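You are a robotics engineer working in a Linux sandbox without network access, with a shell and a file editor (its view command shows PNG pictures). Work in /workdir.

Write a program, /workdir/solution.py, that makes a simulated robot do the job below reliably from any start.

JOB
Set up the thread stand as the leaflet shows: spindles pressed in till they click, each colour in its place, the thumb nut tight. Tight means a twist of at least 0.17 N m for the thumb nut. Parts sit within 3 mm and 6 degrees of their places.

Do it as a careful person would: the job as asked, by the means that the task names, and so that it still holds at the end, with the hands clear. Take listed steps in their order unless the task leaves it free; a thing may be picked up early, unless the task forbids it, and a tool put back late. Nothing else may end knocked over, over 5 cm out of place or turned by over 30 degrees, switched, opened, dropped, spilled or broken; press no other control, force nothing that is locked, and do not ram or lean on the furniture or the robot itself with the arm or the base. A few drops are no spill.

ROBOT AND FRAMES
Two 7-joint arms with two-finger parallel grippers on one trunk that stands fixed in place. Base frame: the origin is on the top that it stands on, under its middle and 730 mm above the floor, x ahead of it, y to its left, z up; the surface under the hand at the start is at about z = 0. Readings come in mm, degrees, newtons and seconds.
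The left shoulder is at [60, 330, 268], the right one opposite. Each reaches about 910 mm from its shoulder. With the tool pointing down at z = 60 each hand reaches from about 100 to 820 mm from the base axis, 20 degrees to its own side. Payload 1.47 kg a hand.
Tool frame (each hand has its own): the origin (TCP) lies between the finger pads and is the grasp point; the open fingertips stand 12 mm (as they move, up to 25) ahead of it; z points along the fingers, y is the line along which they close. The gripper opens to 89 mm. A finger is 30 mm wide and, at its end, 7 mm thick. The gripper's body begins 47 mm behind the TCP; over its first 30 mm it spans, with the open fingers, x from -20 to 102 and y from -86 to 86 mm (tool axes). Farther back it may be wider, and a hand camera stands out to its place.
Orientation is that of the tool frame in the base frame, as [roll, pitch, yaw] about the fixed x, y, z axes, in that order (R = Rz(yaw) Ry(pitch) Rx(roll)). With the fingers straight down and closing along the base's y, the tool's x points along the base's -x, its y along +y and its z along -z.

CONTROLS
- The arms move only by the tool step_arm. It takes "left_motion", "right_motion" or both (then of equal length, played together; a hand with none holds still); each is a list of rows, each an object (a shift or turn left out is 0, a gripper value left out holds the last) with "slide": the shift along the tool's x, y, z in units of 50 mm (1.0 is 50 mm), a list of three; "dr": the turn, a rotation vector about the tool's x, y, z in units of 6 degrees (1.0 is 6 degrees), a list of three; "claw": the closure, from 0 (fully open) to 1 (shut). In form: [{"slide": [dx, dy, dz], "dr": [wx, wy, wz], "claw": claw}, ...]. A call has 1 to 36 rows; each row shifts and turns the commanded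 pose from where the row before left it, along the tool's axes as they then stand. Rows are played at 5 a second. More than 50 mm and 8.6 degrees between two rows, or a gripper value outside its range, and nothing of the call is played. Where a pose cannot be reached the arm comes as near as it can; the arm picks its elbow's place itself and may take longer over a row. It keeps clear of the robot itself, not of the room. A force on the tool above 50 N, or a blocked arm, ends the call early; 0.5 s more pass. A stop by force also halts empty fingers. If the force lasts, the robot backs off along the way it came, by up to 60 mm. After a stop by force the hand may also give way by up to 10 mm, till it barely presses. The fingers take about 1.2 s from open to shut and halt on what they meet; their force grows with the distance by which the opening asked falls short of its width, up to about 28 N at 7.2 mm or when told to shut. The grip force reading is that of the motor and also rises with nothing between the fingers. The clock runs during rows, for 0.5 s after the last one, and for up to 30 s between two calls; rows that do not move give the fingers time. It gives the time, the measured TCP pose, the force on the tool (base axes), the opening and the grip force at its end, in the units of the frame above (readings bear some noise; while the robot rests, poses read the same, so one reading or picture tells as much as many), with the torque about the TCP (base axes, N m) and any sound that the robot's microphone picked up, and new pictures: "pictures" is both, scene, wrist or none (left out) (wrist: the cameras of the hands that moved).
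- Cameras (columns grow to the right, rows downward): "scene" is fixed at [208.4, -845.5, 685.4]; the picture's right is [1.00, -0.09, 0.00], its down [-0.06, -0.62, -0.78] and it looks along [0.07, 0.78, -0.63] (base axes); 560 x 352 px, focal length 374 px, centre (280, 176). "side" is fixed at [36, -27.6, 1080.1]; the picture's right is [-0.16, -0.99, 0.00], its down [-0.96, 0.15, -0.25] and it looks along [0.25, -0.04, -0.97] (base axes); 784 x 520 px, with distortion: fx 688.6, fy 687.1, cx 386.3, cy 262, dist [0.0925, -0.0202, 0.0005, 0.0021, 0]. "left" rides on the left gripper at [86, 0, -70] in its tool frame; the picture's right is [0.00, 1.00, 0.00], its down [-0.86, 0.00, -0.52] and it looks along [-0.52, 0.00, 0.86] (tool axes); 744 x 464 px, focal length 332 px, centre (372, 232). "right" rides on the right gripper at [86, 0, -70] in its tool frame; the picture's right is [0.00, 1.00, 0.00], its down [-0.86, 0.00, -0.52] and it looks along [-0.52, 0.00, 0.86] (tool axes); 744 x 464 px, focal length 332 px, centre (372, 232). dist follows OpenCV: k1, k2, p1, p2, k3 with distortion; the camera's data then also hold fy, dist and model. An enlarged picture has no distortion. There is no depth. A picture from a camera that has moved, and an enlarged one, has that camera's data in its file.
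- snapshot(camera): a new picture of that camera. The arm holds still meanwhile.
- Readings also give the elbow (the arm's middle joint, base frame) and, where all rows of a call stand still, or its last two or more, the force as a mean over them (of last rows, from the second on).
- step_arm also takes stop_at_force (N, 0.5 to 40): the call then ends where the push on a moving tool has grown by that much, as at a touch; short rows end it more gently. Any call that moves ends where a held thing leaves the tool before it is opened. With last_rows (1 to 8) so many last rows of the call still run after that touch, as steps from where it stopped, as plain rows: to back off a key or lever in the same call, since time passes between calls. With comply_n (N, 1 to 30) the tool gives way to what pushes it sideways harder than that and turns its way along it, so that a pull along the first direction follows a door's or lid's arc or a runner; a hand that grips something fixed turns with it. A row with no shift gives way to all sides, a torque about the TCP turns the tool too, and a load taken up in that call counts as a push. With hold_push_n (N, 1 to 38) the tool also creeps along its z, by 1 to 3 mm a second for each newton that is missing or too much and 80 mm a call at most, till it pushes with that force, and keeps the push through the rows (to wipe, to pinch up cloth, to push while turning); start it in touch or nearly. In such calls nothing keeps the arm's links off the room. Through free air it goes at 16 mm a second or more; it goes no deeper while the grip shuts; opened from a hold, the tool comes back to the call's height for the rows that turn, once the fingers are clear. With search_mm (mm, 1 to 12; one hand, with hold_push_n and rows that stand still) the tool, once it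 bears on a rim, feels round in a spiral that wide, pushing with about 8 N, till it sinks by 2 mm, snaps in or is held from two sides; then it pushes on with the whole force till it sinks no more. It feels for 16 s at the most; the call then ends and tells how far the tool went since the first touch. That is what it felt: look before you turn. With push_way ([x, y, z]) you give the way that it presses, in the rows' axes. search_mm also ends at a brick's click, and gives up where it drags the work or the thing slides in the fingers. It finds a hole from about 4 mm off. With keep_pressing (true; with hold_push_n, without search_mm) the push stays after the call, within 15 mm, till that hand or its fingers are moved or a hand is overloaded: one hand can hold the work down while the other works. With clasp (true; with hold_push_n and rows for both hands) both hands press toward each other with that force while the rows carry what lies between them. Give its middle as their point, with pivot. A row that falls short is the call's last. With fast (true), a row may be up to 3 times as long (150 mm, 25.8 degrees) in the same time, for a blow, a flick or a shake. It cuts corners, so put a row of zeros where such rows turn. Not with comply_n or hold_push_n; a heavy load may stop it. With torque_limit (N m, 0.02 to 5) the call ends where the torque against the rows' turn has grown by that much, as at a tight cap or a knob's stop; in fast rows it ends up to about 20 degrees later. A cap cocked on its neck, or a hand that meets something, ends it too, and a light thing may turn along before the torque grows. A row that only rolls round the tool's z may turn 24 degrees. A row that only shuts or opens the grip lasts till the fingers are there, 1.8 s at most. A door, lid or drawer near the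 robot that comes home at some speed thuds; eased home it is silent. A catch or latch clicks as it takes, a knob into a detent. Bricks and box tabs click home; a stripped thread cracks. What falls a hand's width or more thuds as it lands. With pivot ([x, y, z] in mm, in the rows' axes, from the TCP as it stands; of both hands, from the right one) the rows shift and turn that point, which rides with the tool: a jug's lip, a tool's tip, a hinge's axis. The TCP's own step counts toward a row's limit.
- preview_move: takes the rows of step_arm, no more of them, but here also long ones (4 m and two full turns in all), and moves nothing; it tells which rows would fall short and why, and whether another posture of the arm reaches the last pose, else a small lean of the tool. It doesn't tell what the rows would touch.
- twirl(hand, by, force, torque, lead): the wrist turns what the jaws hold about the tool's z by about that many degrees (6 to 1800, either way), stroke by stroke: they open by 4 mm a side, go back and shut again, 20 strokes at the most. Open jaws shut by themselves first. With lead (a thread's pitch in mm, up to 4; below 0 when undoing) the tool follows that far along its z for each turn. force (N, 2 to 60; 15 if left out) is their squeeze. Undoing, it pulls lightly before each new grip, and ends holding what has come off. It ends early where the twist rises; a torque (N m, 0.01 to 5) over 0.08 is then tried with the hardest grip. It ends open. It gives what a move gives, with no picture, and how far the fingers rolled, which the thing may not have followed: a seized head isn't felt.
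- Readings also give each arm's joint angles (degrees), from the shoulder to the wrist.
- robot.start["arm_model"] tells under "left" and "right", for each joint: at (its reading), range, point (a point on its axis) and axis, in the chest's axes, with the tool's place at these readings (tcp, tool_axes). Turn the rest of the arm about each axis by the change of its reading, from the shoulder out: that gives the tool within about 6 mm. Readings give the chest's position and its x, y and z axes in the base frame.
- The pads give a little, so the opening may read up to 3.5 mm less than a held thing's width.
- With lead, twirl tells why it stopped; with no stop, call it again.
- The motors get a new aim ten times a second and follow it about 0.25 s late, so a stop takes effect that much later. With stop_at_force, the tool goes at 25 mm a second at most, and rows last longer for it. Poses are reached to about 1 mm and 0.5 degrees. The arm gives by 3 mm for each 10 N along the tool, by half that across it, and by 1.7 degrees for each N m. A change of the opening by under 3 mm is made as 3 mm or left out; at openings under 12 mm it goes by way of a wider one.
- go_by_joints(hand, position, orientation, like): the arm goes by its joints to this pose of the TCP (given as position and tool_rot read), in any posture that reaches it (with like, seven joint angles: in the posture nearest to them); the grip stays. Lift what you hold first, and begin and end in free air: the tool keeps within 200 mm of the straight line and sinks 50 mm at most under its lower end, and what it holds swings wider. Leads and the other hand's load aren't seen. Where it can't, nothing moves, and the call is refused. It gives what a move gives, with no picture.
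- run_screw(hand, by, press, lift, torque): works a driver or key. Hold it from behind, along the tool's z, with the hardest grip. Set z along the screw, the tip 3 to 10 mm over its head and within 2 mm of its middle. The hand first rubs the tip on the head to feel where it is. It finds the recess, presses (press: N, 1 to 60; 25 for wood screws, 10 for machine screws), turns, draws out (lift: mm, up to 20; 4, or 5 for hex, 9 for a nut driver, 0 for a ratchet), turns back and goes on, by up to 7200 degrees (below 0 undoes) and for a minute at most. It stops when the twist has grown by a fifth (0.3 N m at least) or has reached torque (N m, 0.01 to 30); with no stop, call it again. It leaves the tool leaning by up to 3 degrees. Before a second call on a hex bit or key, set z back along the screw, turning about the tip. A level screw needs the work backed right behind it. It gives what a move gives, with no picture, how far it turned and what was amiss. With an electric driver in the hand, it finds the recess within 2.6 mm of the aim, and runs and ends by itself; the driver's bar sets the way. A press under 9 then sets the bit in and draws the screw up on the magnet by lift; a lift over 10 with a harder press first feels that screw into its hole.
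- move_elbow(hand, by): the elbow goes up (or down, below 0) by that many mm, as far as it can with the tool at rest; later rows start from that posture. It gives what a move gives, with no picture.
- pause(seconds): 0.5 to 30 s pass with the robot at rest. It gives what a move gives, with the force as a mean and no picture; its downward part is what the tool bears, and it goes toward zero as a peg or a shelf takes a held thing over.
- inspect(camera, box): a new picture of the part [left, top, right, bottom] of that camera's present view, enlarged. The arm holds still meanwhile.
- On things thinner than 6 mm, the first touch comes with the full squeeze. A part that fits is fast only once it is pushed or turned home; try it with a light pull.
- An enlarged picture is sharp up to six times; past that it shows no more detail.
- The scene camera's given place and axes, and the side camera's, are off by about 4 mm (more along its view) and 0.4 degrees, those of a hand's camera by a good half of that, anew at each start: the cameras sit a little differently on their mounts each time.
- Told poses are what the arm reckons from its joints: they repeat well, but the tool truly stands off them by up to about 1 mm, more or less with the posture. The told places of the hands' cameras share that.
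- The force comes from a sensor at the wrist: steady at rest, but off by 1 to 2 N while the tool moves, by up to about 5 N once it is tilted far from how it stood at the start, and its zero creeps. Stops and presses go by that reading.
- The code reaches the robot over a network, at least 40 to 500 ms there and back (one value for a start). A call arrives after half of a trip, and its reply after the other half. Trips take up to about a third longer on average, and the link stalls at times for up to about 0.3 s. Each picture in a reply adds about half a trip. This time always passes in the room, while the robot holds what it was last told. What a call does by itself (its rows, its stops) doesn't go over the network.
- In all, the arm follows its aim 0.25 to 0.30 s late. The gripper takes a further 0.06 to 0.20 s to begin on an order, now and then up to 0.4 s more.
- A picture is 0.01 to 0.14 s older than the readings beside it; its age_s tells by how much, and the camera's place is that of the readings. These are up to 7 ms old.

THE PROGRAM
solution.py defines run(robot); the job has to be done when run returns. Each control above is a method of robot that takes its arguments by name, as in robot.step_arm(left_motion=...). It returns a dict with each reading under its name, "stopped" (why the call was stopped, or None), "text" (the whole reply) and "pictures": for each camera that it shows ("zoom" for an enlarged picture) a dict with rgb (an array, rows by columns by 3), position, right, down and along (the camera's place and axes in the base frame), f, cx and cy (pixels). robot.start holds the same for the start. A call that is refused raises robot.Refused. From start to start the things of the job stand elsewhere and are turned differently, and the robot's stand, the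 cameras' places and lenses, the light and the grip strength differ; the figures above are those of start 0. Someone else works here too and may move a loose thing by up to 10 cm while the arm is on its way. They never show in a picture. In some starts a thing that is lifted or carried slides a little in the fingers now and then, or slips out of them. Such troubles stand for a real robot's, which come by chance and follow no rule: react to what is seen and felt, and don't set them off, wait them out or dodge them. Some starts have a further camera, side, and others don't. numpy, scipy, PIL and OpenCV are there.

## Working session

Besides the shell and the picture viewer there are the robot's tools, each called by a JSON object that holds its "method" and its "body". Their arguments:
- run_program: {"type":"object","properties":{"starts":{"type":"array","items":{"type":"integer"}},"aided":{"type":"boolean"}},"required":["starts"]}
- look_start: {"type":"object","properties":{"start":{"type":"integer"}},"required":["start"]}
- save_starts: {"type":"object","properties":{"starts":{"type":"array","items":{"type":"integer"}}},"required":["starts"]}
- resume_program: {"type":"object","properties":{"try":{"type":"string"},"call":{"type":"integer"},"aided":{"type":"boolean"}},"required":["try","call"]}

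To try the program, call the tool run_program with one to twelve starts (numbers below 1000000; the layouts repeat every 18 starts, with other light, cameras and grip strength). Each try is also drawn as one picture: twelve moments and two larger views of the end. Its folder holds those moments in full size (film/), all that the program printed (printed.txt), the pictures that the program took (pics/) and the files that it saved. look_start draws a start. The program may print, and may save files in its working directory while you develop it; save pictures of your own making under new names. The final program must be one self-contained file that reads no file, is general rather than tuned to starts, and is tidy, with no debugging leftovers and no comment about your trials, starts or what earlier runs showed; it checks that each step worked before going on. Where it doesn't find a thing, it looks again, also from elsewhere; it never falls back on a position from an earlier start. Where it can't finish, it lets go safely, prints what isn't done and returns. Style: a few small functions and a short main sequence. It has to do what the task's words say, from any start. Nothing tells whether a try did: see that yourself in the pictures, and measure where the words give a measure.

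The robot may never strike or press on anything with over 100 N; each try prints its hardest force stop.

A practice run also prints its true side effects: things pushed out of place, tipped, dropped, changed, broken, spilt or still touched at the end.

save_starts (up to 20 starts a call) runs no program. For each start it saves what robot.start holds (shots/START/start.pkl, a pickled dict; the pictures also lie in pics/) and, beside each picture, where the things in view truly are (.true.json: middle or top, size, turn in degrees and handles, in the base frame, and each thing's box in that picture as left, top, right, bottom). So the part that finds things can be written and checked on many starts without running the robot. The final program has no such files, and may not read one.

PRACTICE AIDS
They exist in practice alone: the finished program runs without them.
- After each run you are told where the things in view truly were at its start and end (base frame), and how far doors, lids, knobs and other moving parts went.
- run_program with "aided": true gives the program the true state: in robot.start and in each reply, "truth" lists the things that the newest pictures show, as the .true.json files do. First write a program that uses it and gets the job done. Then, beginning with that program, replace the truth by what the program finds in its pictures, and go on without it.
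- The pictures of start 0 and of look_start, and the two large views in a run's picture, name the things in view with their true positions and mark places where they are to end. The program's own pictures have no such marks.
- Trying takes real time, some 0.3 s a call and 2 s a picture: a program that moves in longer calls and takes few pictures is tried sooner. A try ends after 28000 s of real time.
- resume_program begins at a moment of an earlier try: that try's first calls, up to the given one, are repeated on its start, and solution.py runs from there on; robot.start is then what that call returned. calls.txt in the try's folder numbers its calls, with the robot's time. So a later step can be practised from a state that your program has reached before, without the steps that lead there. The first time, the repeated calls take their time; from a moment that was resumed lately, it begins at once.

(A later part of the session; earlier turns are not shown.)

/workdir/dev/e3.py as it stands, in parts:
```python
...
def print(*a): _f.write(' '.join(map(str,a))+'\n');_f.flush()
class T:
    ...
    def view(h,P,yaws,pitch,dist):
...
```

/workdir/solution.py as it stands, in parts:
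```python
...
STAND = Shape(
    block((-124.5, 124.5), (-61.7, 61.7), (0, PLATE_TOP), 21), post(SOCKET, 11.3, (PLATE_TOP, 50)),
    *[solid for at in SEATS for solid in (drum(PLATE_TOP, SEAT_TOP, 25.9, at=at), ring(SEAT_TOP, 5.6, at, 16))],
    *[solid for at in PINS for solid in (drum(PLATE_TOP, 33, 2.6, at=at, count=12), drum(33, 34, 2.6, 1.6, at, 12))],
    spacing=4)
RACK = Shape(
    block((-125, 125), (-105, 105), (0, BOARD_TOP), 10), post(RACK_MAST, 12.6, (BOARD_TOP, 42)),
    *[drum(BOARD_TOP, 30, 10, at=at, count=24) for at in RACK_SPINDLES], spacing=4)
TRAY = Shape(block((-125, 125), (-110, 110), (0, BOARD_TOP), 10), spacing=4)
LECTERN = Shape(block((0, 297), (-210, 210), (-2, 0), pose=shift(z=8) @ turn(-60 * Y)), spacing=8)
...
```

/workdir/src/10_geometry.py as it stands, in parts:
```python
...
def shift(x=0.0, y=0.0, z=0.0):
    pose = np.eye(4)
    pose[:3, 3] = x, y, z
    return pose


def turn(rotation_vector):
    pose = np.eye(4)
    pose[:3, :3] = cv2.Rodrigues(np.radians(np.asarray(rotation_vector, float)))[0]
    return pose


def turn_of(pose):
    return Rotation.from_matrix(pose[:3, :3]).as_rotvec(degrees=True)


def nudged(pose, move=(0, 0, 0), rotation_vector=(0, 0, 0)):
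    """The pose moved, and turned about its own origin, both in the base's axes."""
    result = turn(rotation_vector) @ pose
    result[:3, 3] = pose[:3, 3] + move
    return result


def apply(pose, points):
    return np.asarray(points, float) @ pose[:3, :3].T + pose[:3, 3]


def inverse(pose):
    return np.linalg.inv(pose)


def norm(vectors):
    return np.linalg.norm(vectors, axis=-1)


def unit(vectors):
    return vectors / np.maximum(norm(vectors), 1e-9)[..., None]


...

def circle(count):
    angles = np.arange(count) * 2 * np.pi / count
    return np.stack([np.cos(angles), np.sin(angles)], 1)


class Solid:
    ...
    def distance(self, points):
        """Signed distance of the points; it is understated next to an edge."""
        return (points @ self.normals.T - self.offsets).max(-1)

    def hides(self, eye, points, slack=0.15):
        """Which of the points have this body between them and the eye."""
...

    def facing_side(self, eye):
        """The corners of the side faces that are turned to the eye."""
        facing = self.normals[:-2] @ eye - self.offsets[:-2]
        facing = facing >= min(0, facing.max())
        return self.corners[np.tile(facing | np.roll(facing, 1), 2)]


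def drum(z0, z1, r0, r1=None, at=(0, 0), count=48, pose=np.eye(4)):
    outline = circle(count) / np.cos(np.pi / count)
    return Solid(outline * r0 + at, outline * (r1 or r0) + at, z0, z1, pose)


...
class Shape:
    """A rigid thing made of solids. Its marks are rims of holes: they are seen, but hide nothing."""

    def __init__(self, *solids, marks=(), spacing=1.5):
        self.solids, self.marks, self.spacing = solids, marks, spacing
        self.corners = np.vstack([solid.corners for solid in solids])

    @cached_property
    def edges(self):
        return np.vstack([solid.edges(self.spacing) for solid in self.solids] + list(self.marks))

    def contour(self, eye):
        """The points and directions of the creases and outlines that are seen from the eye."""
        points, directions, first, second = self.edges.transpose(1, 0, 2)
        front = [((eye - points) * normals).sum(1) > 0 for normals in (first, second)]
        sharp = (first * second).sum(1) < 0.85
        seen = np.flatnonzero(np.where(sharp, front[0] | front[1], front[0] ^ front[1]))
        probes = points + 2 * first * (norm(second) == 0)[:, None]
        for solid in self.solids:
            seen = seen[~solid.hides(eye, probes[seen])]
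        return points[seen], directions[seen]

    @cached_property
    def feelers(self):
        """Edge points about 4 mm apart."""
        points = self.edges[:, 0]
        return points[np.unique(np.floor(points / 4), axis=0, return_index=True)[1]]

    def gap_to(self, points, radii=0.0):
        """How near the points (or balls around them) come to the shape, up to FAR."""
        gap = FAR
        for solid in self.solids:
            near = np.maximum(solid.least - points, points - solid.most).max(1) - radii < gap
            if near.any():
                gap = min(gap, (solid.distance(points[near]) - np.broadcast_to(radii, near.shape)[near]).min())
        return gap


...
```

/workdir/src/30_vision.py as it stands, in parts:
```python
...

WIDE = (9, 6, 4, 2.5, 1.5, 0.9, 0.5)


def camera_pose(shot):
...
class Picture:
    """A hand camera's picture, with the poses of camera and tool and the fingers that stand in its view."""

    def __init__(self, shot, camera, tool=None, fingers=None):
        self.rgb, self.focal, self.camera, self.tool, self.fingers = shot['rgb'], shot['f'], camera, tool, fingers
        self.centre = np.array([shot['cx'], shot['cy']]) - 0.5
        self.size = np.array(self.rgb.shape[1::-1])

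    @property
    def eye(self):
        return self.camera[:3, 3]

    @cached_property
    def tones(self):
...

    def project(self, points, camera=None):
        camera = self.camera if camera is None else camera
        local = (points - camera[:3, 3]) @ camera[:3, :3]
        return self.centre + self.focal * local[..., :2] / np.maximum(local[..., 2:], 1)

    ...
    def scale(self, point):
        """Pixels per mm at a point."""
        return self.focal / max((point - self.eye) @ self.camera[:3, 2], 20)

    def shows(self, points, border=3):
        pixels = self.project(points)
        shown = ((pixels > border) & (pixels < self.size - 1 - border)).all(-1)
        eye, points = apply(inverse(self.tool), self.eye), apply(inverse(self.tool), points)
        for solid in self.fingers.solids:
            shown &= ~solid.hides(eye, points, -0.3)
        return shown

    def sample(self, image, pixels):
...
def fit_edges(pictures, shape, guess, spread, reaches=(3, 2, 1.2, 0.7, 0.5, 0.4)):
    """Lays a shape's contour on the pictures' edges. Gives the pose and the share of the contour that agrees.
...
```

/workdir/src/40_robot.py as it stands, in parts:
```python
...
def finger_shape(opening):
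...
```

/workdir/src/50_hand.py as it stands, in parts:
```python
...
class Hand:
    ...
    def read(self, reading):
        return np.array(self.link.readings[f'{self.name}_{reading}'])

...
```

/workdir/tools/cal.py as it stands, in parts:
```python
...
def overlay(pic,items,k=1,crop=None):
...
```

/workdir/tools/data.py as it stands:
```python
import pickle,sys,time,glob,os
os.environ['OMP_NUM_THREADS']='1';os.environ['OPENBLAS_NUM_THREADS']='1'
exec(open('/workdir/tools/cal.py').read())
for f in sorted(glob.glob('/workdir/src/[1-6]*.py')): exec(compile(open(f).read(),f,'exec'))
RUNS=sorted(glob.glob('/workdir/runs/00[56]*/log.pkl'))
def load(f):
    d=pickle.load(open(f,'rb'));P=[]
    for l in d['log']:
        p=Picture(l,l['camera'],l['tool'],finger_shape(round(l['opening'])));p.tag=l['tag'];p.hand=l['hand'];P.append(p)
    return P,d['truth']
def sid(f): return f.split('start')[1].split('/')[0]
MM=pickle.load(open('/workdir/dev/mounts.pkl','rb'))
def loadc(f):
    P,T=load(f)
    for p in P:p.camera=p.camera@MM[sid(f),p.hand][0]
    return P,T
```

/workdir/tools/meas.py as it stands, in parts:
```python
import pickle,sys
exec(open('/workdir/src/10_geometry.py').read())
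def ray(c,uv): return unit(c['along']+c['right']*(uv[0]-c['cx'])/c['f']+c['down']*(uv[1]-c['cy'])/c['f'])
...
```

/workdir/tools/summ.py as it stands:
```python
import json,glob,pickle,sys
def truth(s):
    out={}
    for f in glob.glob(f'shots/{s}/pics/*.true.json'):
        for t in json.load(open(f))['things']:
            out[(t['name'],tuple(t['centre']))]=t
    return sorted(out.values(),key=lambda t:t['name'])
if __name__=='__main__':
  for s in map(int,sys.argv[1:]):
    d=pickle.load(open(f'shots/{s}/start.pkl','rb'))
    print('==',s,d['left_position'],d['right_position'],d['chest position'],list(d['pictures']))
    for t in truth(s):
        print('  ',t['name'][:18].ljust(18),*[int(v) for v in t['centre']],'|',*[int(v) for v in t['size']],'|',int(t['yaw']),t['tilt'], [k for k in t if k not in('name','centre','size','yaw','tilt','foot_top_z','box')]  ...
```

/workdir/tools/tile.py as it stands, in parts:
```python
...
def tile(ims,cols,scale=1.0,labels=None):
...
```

View /workdir/view/a.png

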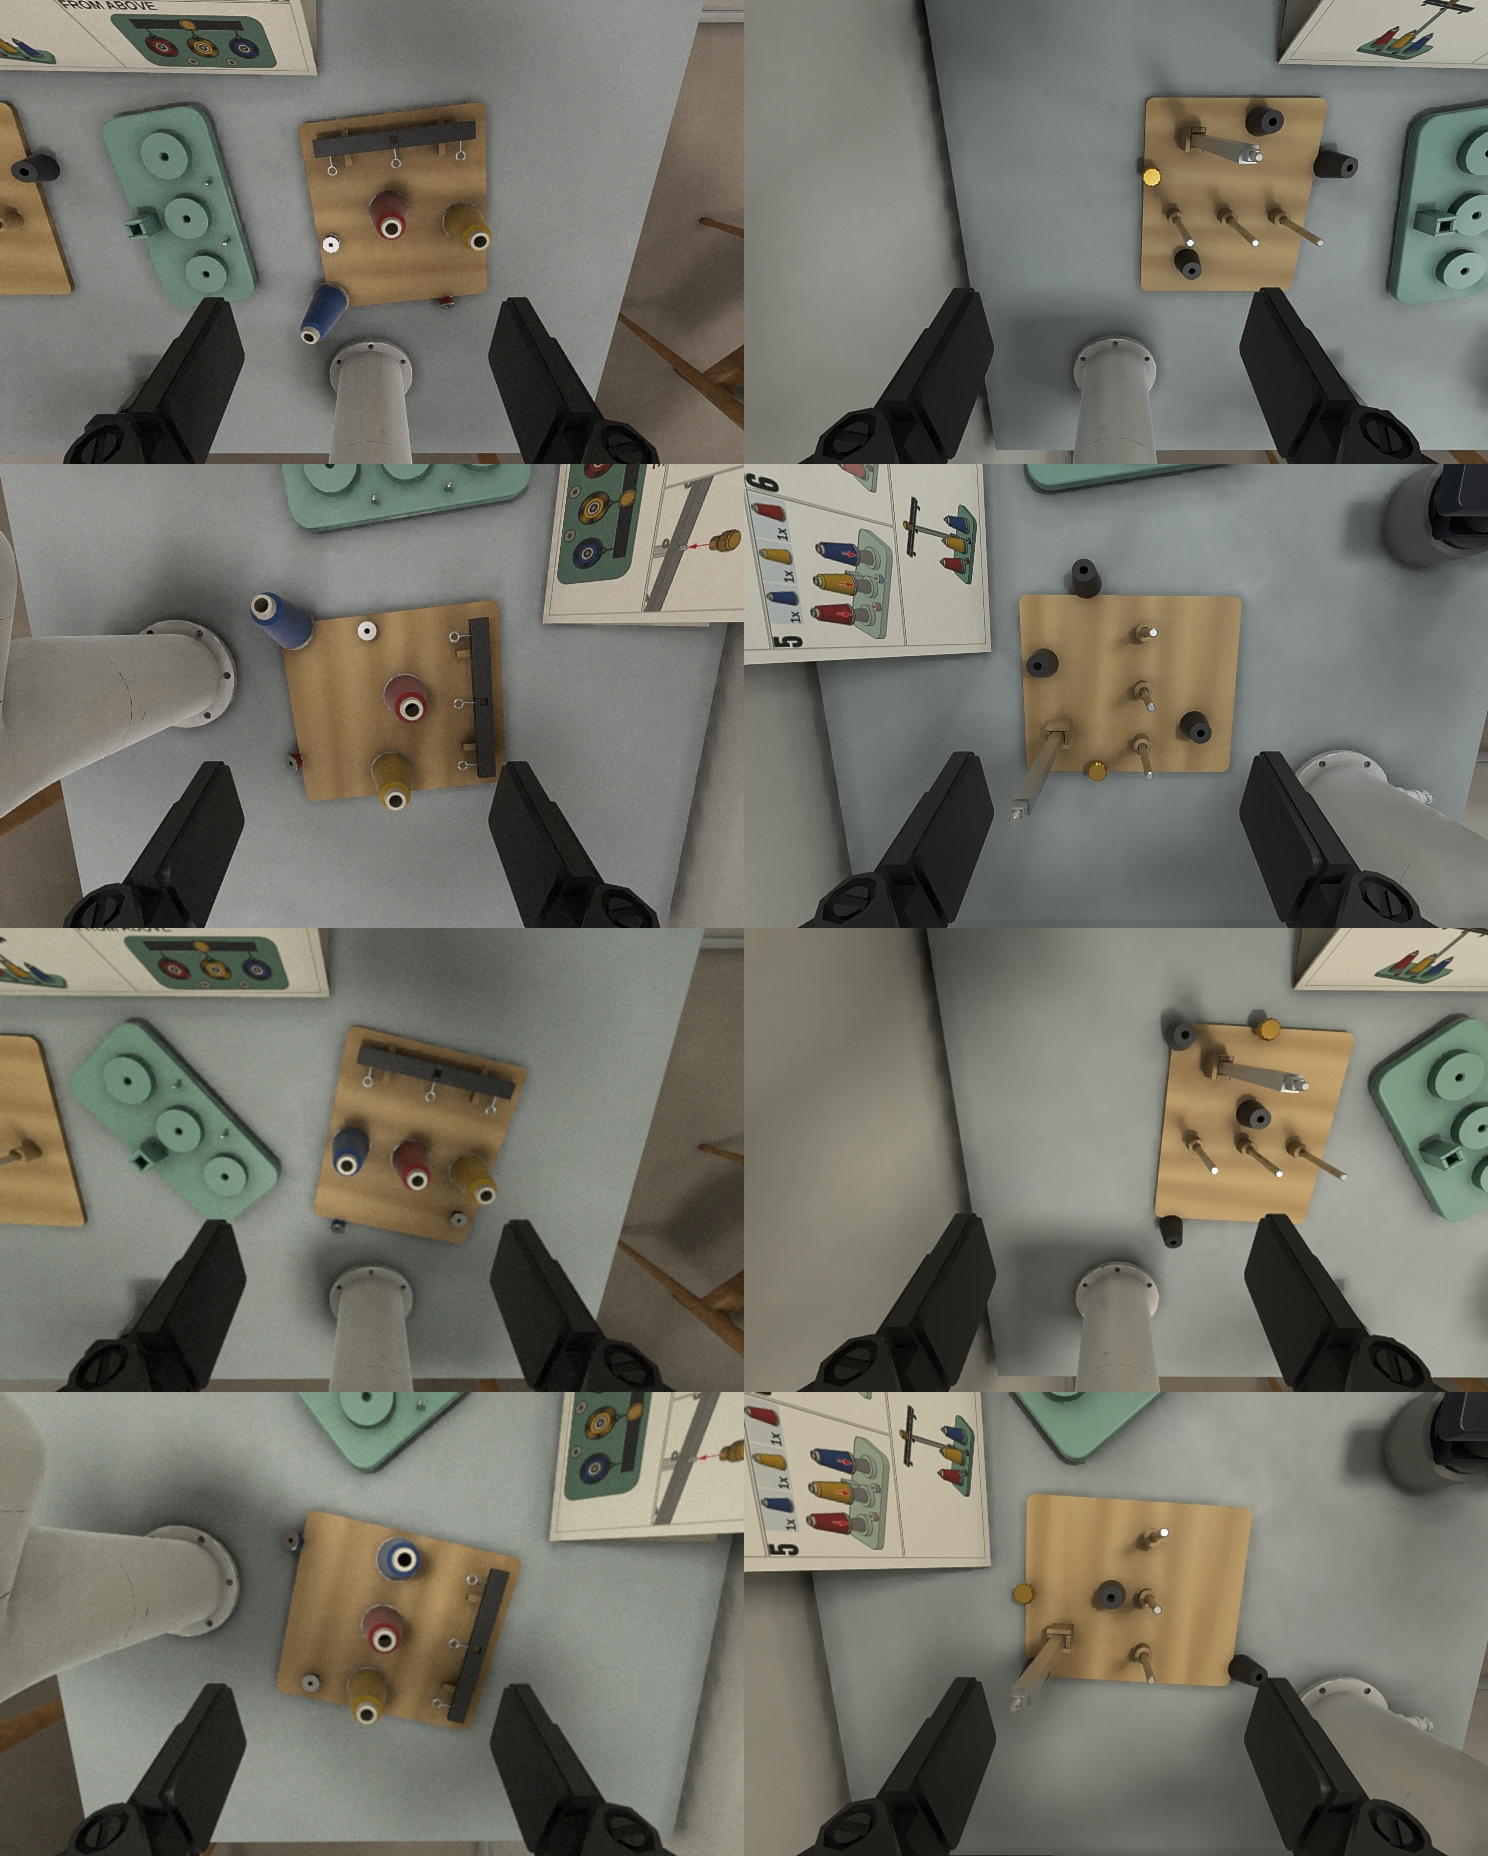

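```bash
cd /workdir && python - <<'E'
import sys
sys.path.insert(0,'tools')
from summ import truth
for s in range(18):
    T=truth(s)
    print(s,[(t['name'][:6],[int(v) for v in t['centre'][:2]],int(t['yaw'])) for t in T if t['name'] in('leaflet','parts board','thread stand base','thread guide bar')])
print(set(t['name'] for s in range(18) for t in truth(s)))
E
```

```text
0 [('leafle', [577, -63], -91), ('thread', [397, -359], -84), ('thread', [315, -98], 9)]
1 [('leafle', [630, -35], -90), ('thread', [461, -300], -83), ('thread', [291, -27], -21)]
2 [('leafle', [580, -85], -90), ('thread', [411, -354], -97), ('thread', [242, -98], 172)]
3 [('leafle', [578, -75], -90), ('thread', [387, -403], -103), ('thread', [326, -93], 39)]
4 [('parts ', [275, -260], -90), ('thread', [360, -260], -90), ('thread', [196, 25], -117)]
5 [('leafle', [580, -85], -90), ('thread', [399, -333], -84), ('thread', [308, -30], -8)]
6 [('parts ', [373, 191], -91), ('thread', [473, -363], -91), ('thread', [358, -35], -169)]
7 [('parts ', [269, 197], -86), ('thread', [370, -371], -93), ('thread', [234, -90], 134)]
8 [('leafle', [580, 15], -90), ('thread', [425, -272], -89), ('thread', [311, 24], 3)]
9 [('leafle', [530, -85], -90), ('thread', [360, -360], -90), ('thread', [239, -95], -18)]
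10 [('parts ', [369, 209], -91), ('thread', [443, -371], -95), ('thread', [371, -85], -160)]
11 [('parts ', [333, 215], -96), ('thread', [424, -382], -91), ('thread', [307, -67], 141)]
12 [('leafle', [624, -123], -92), ('thread', [442, -425], -86), ('thread', [266, -128], -156)]
13 [('leafle', [567, 83], -93), ('thread', [410, -260], -90), ('thread', [313, 26], 176)]
14 [('leafle', [580, -75], -89), ('thread', [410, -360], -90), ('thread', [230, -69], -156)]
15 [('leafle', [580, 65], -90), ('thread', [410, -210], -90), ('thread', [282, 14], 179)]
16 [('parts ', [375, 290], -90), ('thread', [449, -290], -98), ('thread', [267, 6], 27)]
17 [('parts ', [270, 251], -91), ('thread', [351, -340], -85), ('thread', [199, -28], -173)]
{'yellow thread cone', 'red thread cone', 'blue bobbin', 'thread guide bar', 'thumb nut', 'leaflet', 'mast', 'red bobbin', 'spindle', 'thread stand base', 'cone holder', 'blue thread cone', 'parts board'}
```

```bash
cd /workdir && python -c "
exec(open('tools/data.py').read())
ims=[];lab=[]
for f in [RUNS[0],RUNS[9]]:
    P,T=loadc(f)
    for p in P:
        if p.tag in('red bobbin','blue bobbin','thumb nut','mast','spindle','yellow thread cone'): ims.append(p.rgb[:,140:604,::-1]);lab.append(p.tag)
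cv2.imwrite('view/a.png',tile(ims,6,0.6,lab))
"
```

```text
(no output)
```

View /workdir/view/a.png

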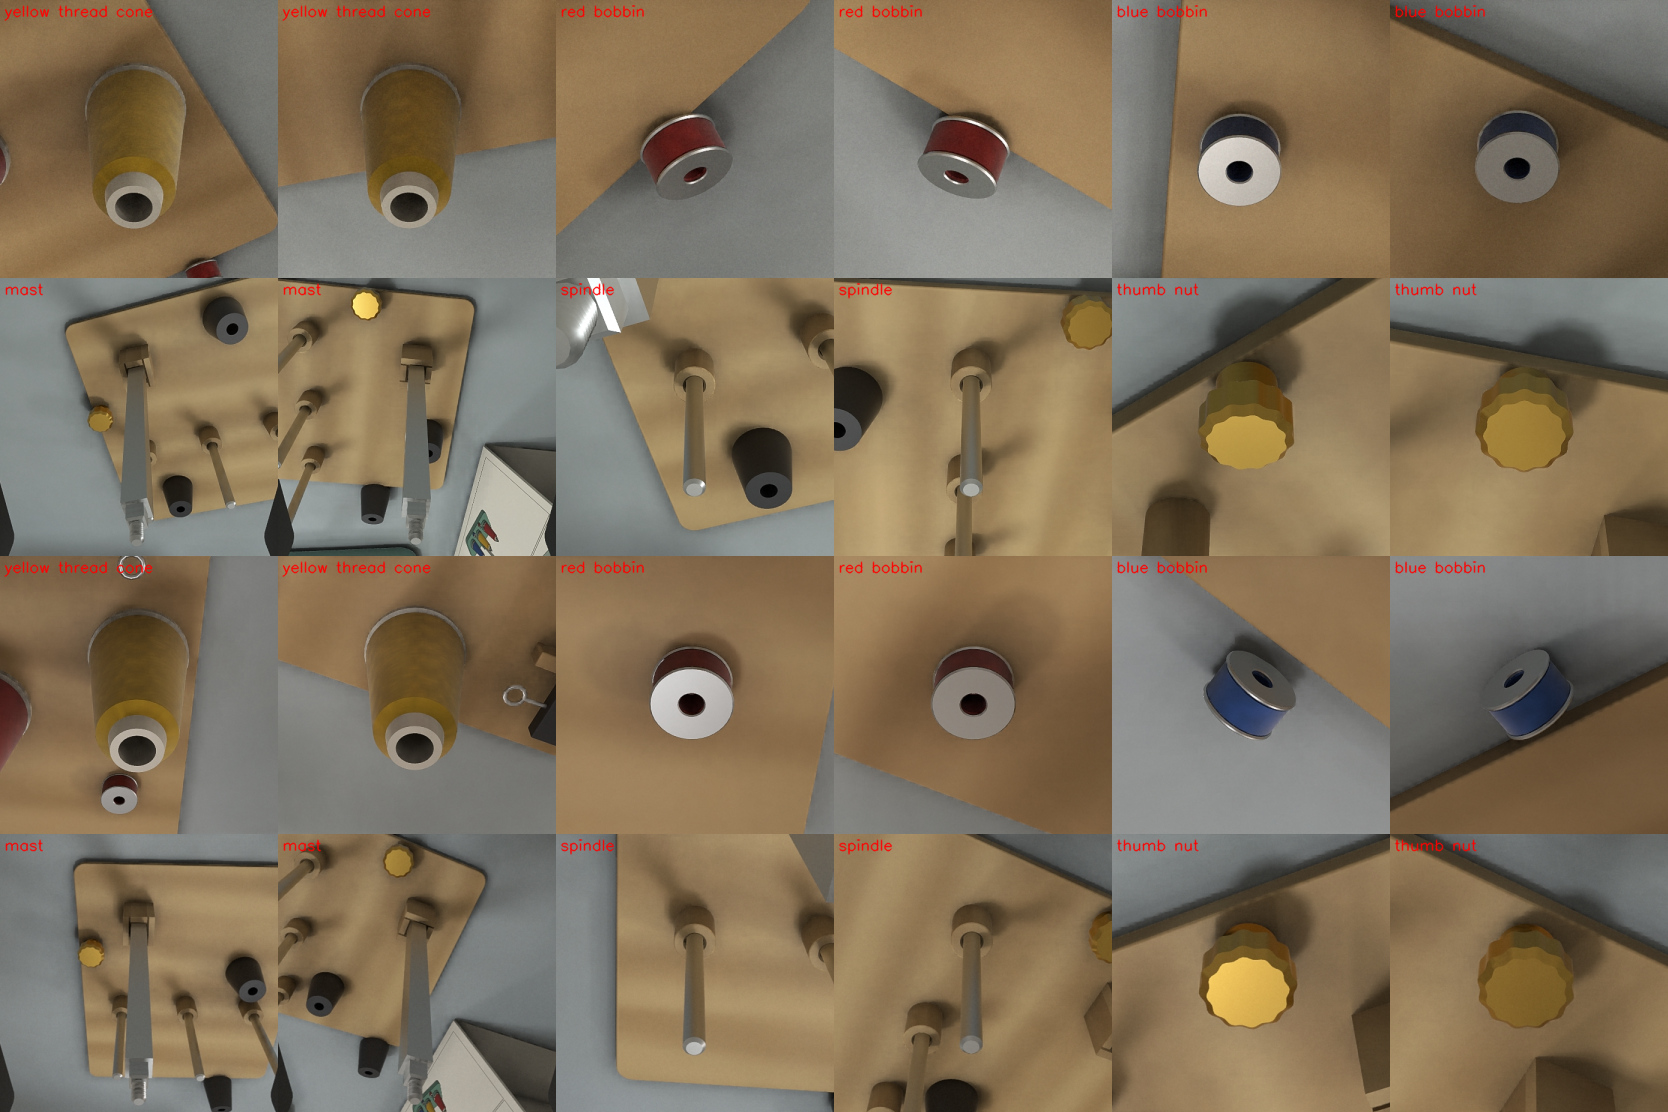

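```bash
cd /workdir && cp -r src dev/src_v0 && python - <<'E'
import re
p='src/10_geometry.py';s=open(p).read()
a=s.index('\n    def facing_side');b=s.index('\n\ndef drum')
s=s[:a]+s[b:]
s=s.replace('''        self.corners = np.vstack([solid.corners for solid in solids])

''','''        self.corners = np.vstack([solid.corners for solid in solids])
        self.middle = (self.corners.min(0) + self.corners.max(0)) / 2
        self.radius = norm(self.corners - self.middle).max()

''')
s=s.replace('''    @cached_property
    def feelers(self):''','''    def skin(self, eye):
        """Points at which the eye sees the first solid, which is the one that bears the thing's colour."""
        centre = self.solids[0].corners.mean(0)
        points = some(self.feelers[self.solids[0].distance(self.feelers) < 0.7], 120) * 0.8 + centre * 0.2
        for solid in self.solids[1:]:
            points = points[~solid.hides(eye, points)]
        return points

    @cached_property
    def feelers(self):''')
s=s.replace('''def circle(count):''','''def some(rows, count):
    return rows[np.linspace(0, len(rows) - 1, min(count, len(rows))).astype(int)]


def grid(half_width, step):
    """Level points around the origin."""
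    line = np.arange(-(half_width // step), half_width // step + 1) * step
    return np.array([(x, y, 0) for x in line for y in line])


def circle(count):''')
open(p,'w').write(s)

p='src/30_vision.py';s=open(p).read()
s=s.replace('''    """A hand camera's picture, with the poses of camera and tool and the fingers that stand in its view."""

    def __init__(self, shot, camera, tool=None, fingers=None):
        self.rgb, self.focal, self.camera, self.tool, self.fingers = shot['rgb'], shot['f'], camera, tool, fingers
''','''    """A hand camera's picture. grey is the table's colour in it; screens are (shape, pose) pairs that hide things."""

    def __init__(self, shot, camera, grey=None, screens=()):
        self.rgb, self.focal, self.camera, self.grey, self.screens = shot['rgb'], shot['f'], camera, grey, screens
''')
s=s.replace('''        eye, points = apply(inverse(self.tool), self.eye), apply(inverse(self.tool), points)
        for solid in self.fingers.solids:
            shown &= ~solid.hides(eye, points, -0.3)
        return shown
''','''        for shape, pose in self.screens:
            shown[shown] = ~shape.hides(apply(inverse(pose), self.eye), apply(inverse(pose), points[shown]))
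        return shown
''')
s=s.replace('''    def project(self, points, camera=None):''','''    @cached_property
    def colours(self):
        """A mask for each colour."""
        rgb = np.log((cv2.GaussianBlur(self.rgb.astype(np.float32), (0, 0), 0.8) + 4) / (self.grey + 4))
        red, blue, light = rgb[..., 0] - rgb[..., 1], rgb[..., 2] - rgb[..., 1], rgb.max(-1)
        masks = {'green': red < -0.11, 'red': red + 0.6 * blue > 0.24, 'blue': (blue > 0.05) & (blue - 0.1 * light > 0.13),
                 'yellow': (blue < -0.42) & (light > -0.9), 'black': (light < -0.6) & (red < 0.23) & (blue < 0.06),
                 'wood': (red > 0.13) & (blue < -0.2) & (light > -0.7), 'paper': (light > 0) & (blue < -0.06) & (red < 0.13),
                 'steel': red < 0.35}
        return {name: mask.astype(np.float32) for name, mask in masks.items()}

    def edge_maps(self, reach):
        """For each of WAYS directions, how clear an edge across it is within reach (pixels) of each pixel."""
        slopes = (cv2.Sobel(self.tones, -1, 1, 0) + 1j * cv2.Sobel(self.tones, -1, 0, 1)) / 4
        doubled = (slopes ** 2).sum(-1)
        clearness = np.clip((np.sqrt(np.abs(doubled)) - 0.03) / 0.1, 0, 1)
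        disc, maps = cv2.getStructuringElement(cv2.MORPH_ELLIPSE, (int(reach) * 2 + 1,) * 2), []
        for way in range(WAYS):
            across = np.cos(np.angle(doubled) - 2 * np.pi * way / WAYS) > 0.8
            maps.append(cv2.GaussianBlur(cv2.dilate((clearness * across).astype(np.float32), disc), (0, 0), 0.3 + reach / 2))
        return np.array(maps)

    def project(self, points, camera=None):''')
s=s.replace("WIDE = (9, 6, 4, 2.5, 1.5, 0.9, 0.5)\n","WIDE = (9, 6, 4, 2.5, 1.5, 0.9, 0.5)\nWAYS = 12\n")
open(p,'w').write(s)

p='src/10_geometry.py';s=open(p).read()
s=s.replace('''    def skin(self, eye):''','''    def hides(self, eye, points):
        hidden = np.zeros(len(points), bool)
        near = norm(np.cross(self.middle - eye, unit(points - eye))) < self.radius
        for solid in self.solids if near.any() else ():
            hidden[near] |= solid.hides(eye, points[near], -0.2)
        return hidden

    def skin(self, eye):''')
open(p,'w').write(s)
E
cat > src/35_search.py <<'E'


def resting_poses(shape, tilts, yaws, level):
    """The shape in each of these attitudes, with its middle over the origin and its lowest point on the level."""
    poses = []
    for tilt in tilts:
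        for yaw in yaws(tilt):
            pose = turn(yaw * Z) @ turn(tilt * X) @ shift(*-shape.middle)
            poses.append(nudged(pose, Z * (level - apply(pose, shape.corners)[:, 2].min())))
    return poses


def search(picture, shape, colour, rests, centre, half_width, step):
    """Tries the resting poses all over a square of the table. Gives (score, pose) pairs, the likeliest first."""
    edges = np.pad(picture.edge_maps(0.5 * step * picture.scale(centre)), ((0, 0), (1, 1), (1, 1)), constant_values=0.2)
    mask = np.pad(picture.colours[colour], 1, constant_values=0.2)

    def cells(points):
        pixels = np.clip(picture.project(points) + 1.5, 0, picture.size + 1).astype(int)
        return pixels[..., 1], pixels[..., 0]

    found, offsets = [], grid(min(7 * step, half_width), step)
    for tile in grid(half_width + 7 * step, 15 * step) + centre * (X + Y):
        if (mask[cells(apply(nudged(rests[0], tile), some(shape.feelers, 20)) + offsets[:, None])] == 1).sum() < 5:
            continue
        for rest in rests:
            pose = nudged(rest, tile)
            eye = apply(inverse(pose), picture.eye)
            skin = apply(pose, some(shape.skin(eye), 40))
            share = mask[cells(skin + offsets[:, None])].sum(1) / max(len(skin), 3)
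            spots = offsets[share > 0.25]
            if len(spots):
                points, directions = (some(rows, 100) for rows in shape.contour(eye))
                along = picture.project(apply(pose, points + 0.1 * directions)) - picture.project(apply(pose, points))
                ways = np.round(np.arctan2(along[:, 0], -along[:, 1]) * WAYS / np.pi).astype(int) % WAYS
                scores = edges[(ways, *cells(apply(pose, points) + spots[:, None]))].mean(1) * np.sqrt(share[share > 0.25])
                found.append((scores.max(), nudged(pose, spots[scores.argmax()])))
    return sorted(found, key=lambda pair: -pair[0])
E
python - <<'E'
p='/workdir/tools/data.py';s=open(p).read()
s=s.replace("p=Picture(l,l['camera'],l['tool'],finger_shape(round(l['opening'])));","p=Picture(l,l['camera'],None,[(finger_shape(round(l['opening'])),l['tool'])]);")
s=s.replace("    return P,d['truth']","""    G={p.hand:table_grey(p.rgb) for p in P if p.tag=='park'}
    for p in P:p.grey=G[p.hand]
    return P,d['truth']""")
s=s.replace("def load(f):","""def table_grey(rgb):
    px=rgb[60:290:4,150:600:4].reshape(-1,3).astype(float)
    return np.median(px[(np.ptp(px,axis=1)<0.25*px.max(1))&(px.max(1)>50)],0)
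def load(f):""")
open(p,'w').write(s)
E
cat > dev/t1.py <<'E'
exec(open('/workdir/tools/data.py').read())
K={'stand':(STAND,'green',resting_poses(STAND,[0],lambda t:range(0,360,5),4),8),
'rack':(RACK,'wood',resting_poses(RACK,[0],lambda t:range(0,360,4),0),8),
'tray':(TRAY,'wood',resting_poses(TRAY,[0],lambda t:range(0,180,4),0),8),
'lect':(LECTERN,'paper',resting_poses(LECTERN,[0],lambda t:range(-20,21,2),7),8)}
ims=[]
for f in RUNS:
    P,T=load(f)
    for p in P:
        if p.tag!='park':continue
        it=[]
        for n,(sh,col,rests,step) in K.items():
            t0=time.time()
            F=search(p,sh,col,rests,np.array([400,200 if p.hand=='left' else -250,0.]),330,step)
            if not F: print(sid(f),p.hand,n,'none');continue
            sc,pose=F[0]
            pose,ag=fit_edges([p],sh,pose,[6,6,3,.2,.2,3],WIDE)
            print(sid(f),p.hand,n,'%.2f ag %.2f'%(sc,ag),pose[:3,3].round(),turn_of(pose)[2].round(),'%.1fs'%(time.time()-t0))
            it.append((sh,pose))
        ims.append(overlay(p,it))
    print('   T',[(t['name'][:6],t['centre'][:2],t['yaw']) for t in T if t['name'] in('leaflet','parts board','thread stand base')])
cv2.imwrite('view/a.png',tile(ims[:8],2,1))
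E
python dev/t1.py
```

```text
0 right stand 0.84 ag 0.86 [308. -95.  -1.] 9.0 5.0s
0 right rack 0.51 ag 0.47 [ 306. -361.   -0.] 7.0 5.8s
0 right tray 0.69 ag 0.90 [ 306. -366.   -1.] 7.0 1.7s
0 right lect 0.11 ag 0.22 [408.  48.  -0.] -10.0 0.3s
0 left stand 0.57 ag 0.91 [315. -98.  -3.] 9.0 3.2s
0 left rack 0.87 ag 0.87 [325. 191.  -3.] -0.0 4.5s
0 left tray 0.85 ag 0.68 [325. 189.  -2.] 0.0 1.3s
0 left lect 0.13 ag 0.22 [ 313. -131.   -0.] -15.0 0.3s
   T [('thread', [315.0, -98.0], 9.0), ('leafle', [577.0, -63.0], -91.0), ('parts ', [313.0, -368.0], -84.0), ('parts ', [325.0, 190.0], -90.0)]
21 right stand 0.78 ag 0.81 [323. -89.  -3.] 39.0 4.6s
21 right rack 0.57 ag 0.55 [ 303. -377.   -1.] -13.0 5.8s
21 right tray 0.72 ag 0.97 [ 302. -382.   -2.] 167.0 1.8s
21 right lect 0.26 ag 0.35 [320.  -6.   1.] -14.0 0.4s
21 left stand 0.62 ag 0.82 [329. -96.  -1.] 38.0 3.4s
21 left rack 0.82 ag 0.81 [322. 166.  -2.] -3.0 4.2s
21 left tray 0.79 ag 0.65 [322. 164.  -1.] 177.0 1.3s
21 left lect 0.17 ag 0.40 [ 467. -170.    0.] 19.0 0.4s
   T [('thread', [326.0, -93.0], 39.0), ('parts ', [319.0, 168.0], -93.0), ('parts ', [305.0, -384.0], -103.0), ('leafle', [578.0, -75.0], -90.0)]
22 right stand 0.83 ag 0.85 [192.  25.  -3.] -117.0 4.3s
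22 right rack 0.50 ag 0.43 [ 249. -274.    2.] 180.0 4.7s
22 right tray 0.73 ag 0.90 [ 270. -262.   -1.] -0.0 1.5s
22 right lect 0.23 ag 0.45 [488.   7.  -0.] -20.0 0.6s
22 left stand 0.74 ag 0.82 [188.  26.   2.] -117.0 4.0s
22 left rack 0.81 ag 0.61 [269. 294.   2.] 3.0 5.1s
22 left tray 0.79 ag 0.71 [265. 298.   1.] 3.0 1.6s
22 left lect 0.19 ag 0.14 [158. -31.   0.] -8.0 0.6s
   T [('thread', [196.0, 25.0], -117.0), ('parts ', [275.0, -260.0], -90.0), ('parts ', [271.0, 291.0], -87.0), ('leafle', [523.0, 7.0], -90.0)]
25 right stand 0.77 ag 0.81 [228. -88.  -5.] 134.0 4.2s
25 right rack 0.49 ag 0.38 [ 284. -363.   -1.] -1.0 5.6s
25 right tray 0.72 ag 0.90 [ 286. -366.   -2.] -2.0 1.7s
25 right lect 0.14 ag 0.24 [486. -50.   0.] 6.0 0.4s
25 left stand 0.72 ag 0.90 [231. -93.  -1.] 134.0 3.3s
25 left rack 0.81 ag 0.75 [269. 197.   3.] 4.0 4.3s
25 left tray 0.74 ag 0.75 [265. 198.  -3.] 4.0 1.3s
25 left lect 0.21 ag 0.87 [431. -84.   0.] -0.0 0.4s
   T [('thread', [234.0, -90.0], 134.0), ('parts ', [269.0, 197.0], -86.0), ('parts ', [286.0, -367.0], -93.0), ('leafle', [530.0, -85.0], -90.0)]
26 right stand 0.84 ag 0.83 [312.  25.  -1.] 3.0 4.7s
26 right rack 0.48 ag 0.45 [ 339. -269.   -1.] 1.0 4.6s
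26 right tray 0.65 ag 0.90 [ 342. -274.    1.] 1.0 1.4s
26 right lect 0.17 ag 0.46 [ 214. -135.   -0.] 0.0 0.5s
26 left stand 0.76 ag 0.86 [314.  22.   2.] 3.0 4.1s
26 left rack 0.84 ag 0.84 [327. 289.   2.] 0.0 4.2s
26 left tray 0.82 ag 0.70 [327. 284.   1.] 0.0 1.4s
26 left lect 0.24 ag 0.29 [199. 107.  -0.] 0.0 0.8s
   T [('thread', [311.0, 24.0], 3.0), ('leafle', [580.0, 15.0], -90.0), ('parts ', [340.0, -274.0], -89.0), ('parts ', [325.0, 290.0], -90.0)]
28 right stand 0.84 ag 0.85 [371. -82.  -0.] -160.0 4.3s
28 right rack 0.44 ag 0.36 [ 377. -370.   -4.] -95.0 5.1s
28 right tray 0.66 ag 0.86 [ 357. -361.    0.] 175.0 1.6s
28 right lect 0.15 ag 0.53 [ 529. -126.    0.] 1.0 0.4s
28 left stand 0.52 ag 0.83 [372. -86.  -1.] -160.0 3.2s
28 left rack 0.73 ag 0.67 [372. 212.   3.] -1.0 4.5s
28 left tray 0.72 ag 0.60 [372. 206.  -2.] 0.0 1.3s
28 left lect 0.13 ag 0.31 [ 487. -191.    0.] 10.0 0.3s
   T [('thread', [371.0, -85.0], -160.0), ('parts ', [369.0, 209.0], -91.0), ('parts ', [358.0, -364.0], -95.0), ('leafle', [630.0, -127.0], -90.0)]
30 right stand 0.82 ag 0.80 [ 263. -127.   -1.] -156.0 4.2s
30 right rack 0.43 ag 0.36 [ 337. -431.    2.] 94.0 5.9s
30 right tray 0.59 ag 0.76 [ 356. -431.    0.] 4.0 1.7s
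30 right lect 0.20 ag 0.84 [ 524. -160.   -0.] -2.0 0.4s
30 left stand 0.62 ag 0.90 [ 261. -128.   -1.] -156.0 3.1s
30 left rack 0.77 ag 0.70 [315. 156.   0.] 18.0 4.6s
30 left tray 0.80 ag 0.63 [312. 158.  -3.] 18.0 1.4s
30 left lect 0.16 ag 0.31 [ 365. -193.   -0.] 7.0 0.5s
   T [('thread', [266.0, -128.0], -156.0), ('parts ', [315.0, 154.0], -72.0), ('parts ', [358.0, -431.0], -86.0)]
31 right stand 0.87 ag 0.86 [311.  26.  -4.] 177.0 4.9s
31 right rack 0.43 ag 0.37 [ 326. -258.    0.] 0.0 4.8s
31 right tray 0.65 ag 0.86 [ 326. -261.   -2.] 0.0 1.5s
31 right lect 0.19 ag 0.23 [ 205. -129.    0.] -2.0 0.5s
31 left stand 0.79 ag 0.86 [314.  26.  -3.] 176.0 4.4s
31 left rack 0.84 ag 0.87 [285. 312.  -2.] 6.0 5.3s
31 left tray 0.77 ag 0.57 [287. 308.  -1.] 4.0 1.6s
31 left lect 0.18 ag 0.36 [219. 102.   0.] 3.0 0.6s
   T [('thread', [313.0, 26.0], 176.0), ('leafle', [567.0, 83.0], -93.0), ('parts ', [325.0, -260.0], -90.0), ('parts ', [284.0, 310.0], -84.0)]
33 right stand 0.87 ag 0.86 [283.  17.   5.] 179.0 4.6s
33 right rack 0.42 ag 0.47 [ 329. -213.    5.] 0.0 4.8s
33 right tray 0.60 ag 0.88 [ 326. -208.    3.] -180.0 1.5s
33 right lect 0.15 ag 0.19 [257.  70.   0.] -17.0 0.4s
33 left stand 0.84 ag 0.90 [281.  12.  -4.] 179.0 4.9s
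33 left rack 0.83 ag 0.82 [324. 339.  -4.] 0.0 5.5s
33 left tray 0.73 ag 0.65 [324. 334.  -5.] 0.0 1.6s
33 left lect 0.24 ag 0.24 [205. 115.  -0.] 2.0 0.6s
   T [('thread', [282.0, 14.0], 179.0), ('leafle', [580.0, 65.0], -90.0), ('parts ', [325.0, -210.0], -90.0), ('parts ', [325.0, 340.0], -90.0)]
34 right stand 0.77 ag 0.87 [266.   8.  -3.] 27.0 4.0s
34 right rack 0.46 ag 0.40 [ 350. -264.   -2.] -8.0 4.5s
34 right tray 0.71 ag 0.89 [ 367. -277.   -0.] 172.0 1.3s
34 right lect 0.14 ag 0.16 [258.  64.  -0.] -20.0 0.5s
34 left stand 0.77 ag 0.78 [268.   5.   1.] 27.0 3.9s
34 left rack 0.80 ag 0.81 [376. 290.   0.] 0.0 4.7s
34 left tray 0.81 ag 0.69 [376. 285.   0.] 0.0 1.5s
34 left lect 0.17 ag 0.31 [273. -74.   0.] -20.0 0.6s
   T [('thread', [267.0, 6.0], 27.0), ('parts ', [375.0, 290.0], -90.0), ('parts ', [365.0, -278.0], -98.0), ('leafle', [631.0, 30.0], -91.0)]
35 right stand 0.63 ag 0.79 [200. -28.  -2.] -173.0 4.5s
35 right rack 0.49 ag 0.28 [ 250. -347.    3.] 9.0 4.6s
35 right tray 0.66 ag 0.94 [ 266. -347.   -2.] 5.0 1.4s
35 right lect 0.18 ag 0.38 [496. -26.   0.] -13.0 0.5s
35 left stand 0.87 ag 0.88 [196. -28.  -4.] -173.0 3.8s
35 left rack 0.88 ag 0.76 [272. 253.   1.] -1.0 4.4s
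35 left tray 0.89 ag 0.81 [268. 255.  -5.] -1.0 1.3s
35 left lect 0.23 ag 0.99 [432. -31.   0.] -0.0 0.7s
   T [('thread', [199.0, -28.0], -173.0), ('parts ', [266.0, -347.0], -85.0), ('parts ', [270.0, 251.0], -91.0), ('leafle', [530.0, -35.0], -90.0)]
```

View /workdir/view/a.png

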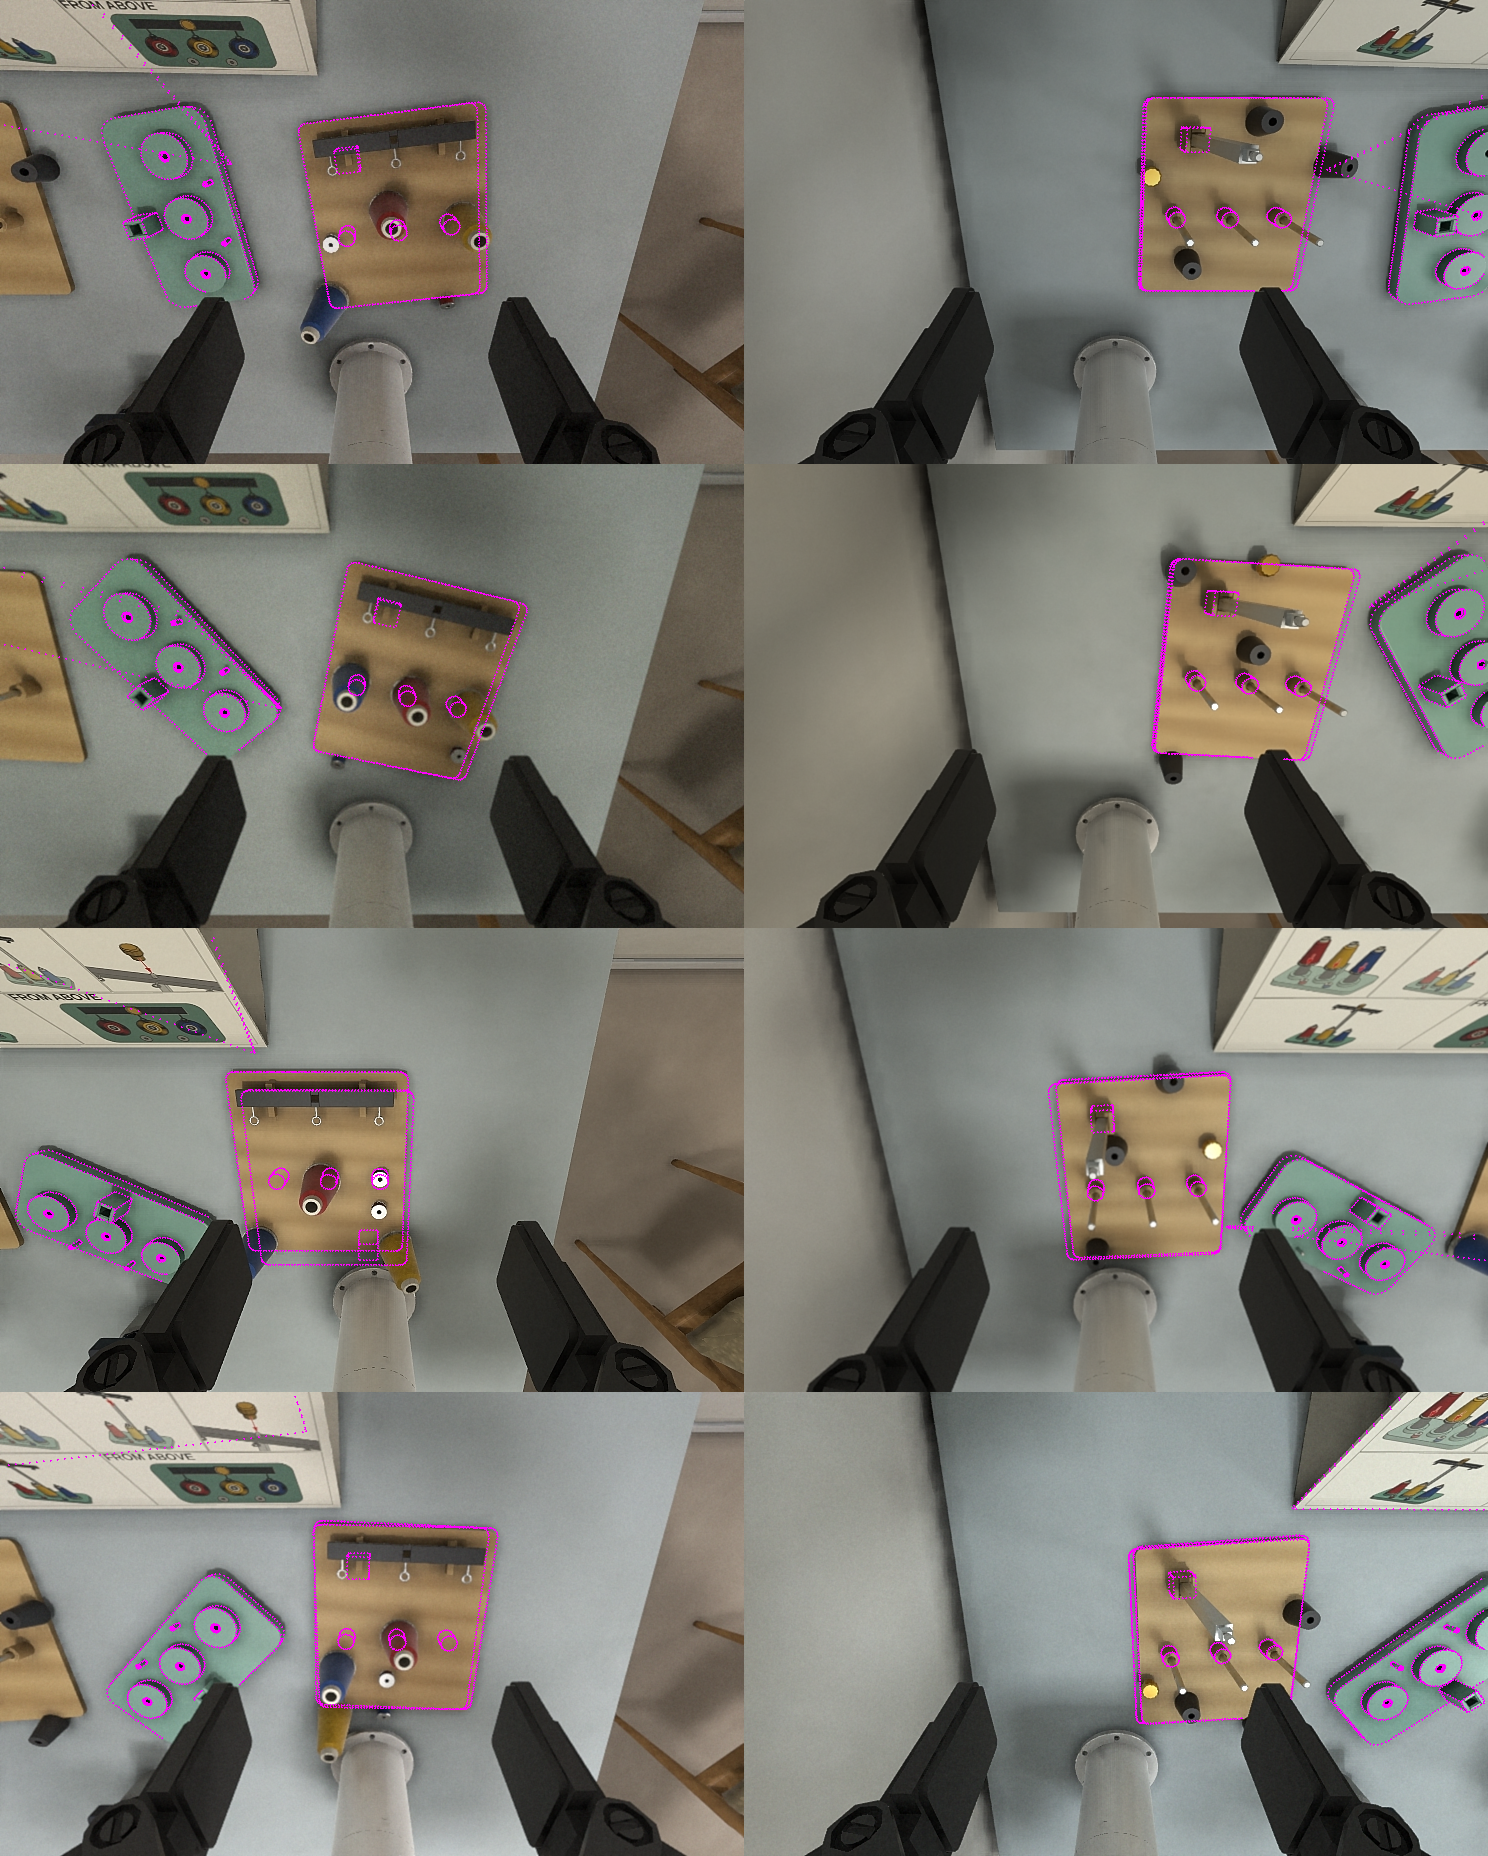

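```bash
cd /workdir && cat > dev/t2.py <<'E'
exec(open('/workdir/tools/data.py').read())
C={'wood':(90,140,190),'paper':(255,255,255),'green':(0,160,0),'black':(0,0,0),'yellow':(0,255,255),'red':(0,0,255),'blue':(255,0,0)}
ims=[]
for f in RUNS[:10]:
    P,T=load(f)
    for p in P:
        if p.tag!='park':continue
        im=np.full_like(p.rgb,110)
        for n,c in C.items(): im[p.colours[n]>0]=c
        ims.append(im)
cv2.imwrite('view/a.png',tile(ims,4,.6))
E
python dev/t2.py
```

```text
(no output)
```

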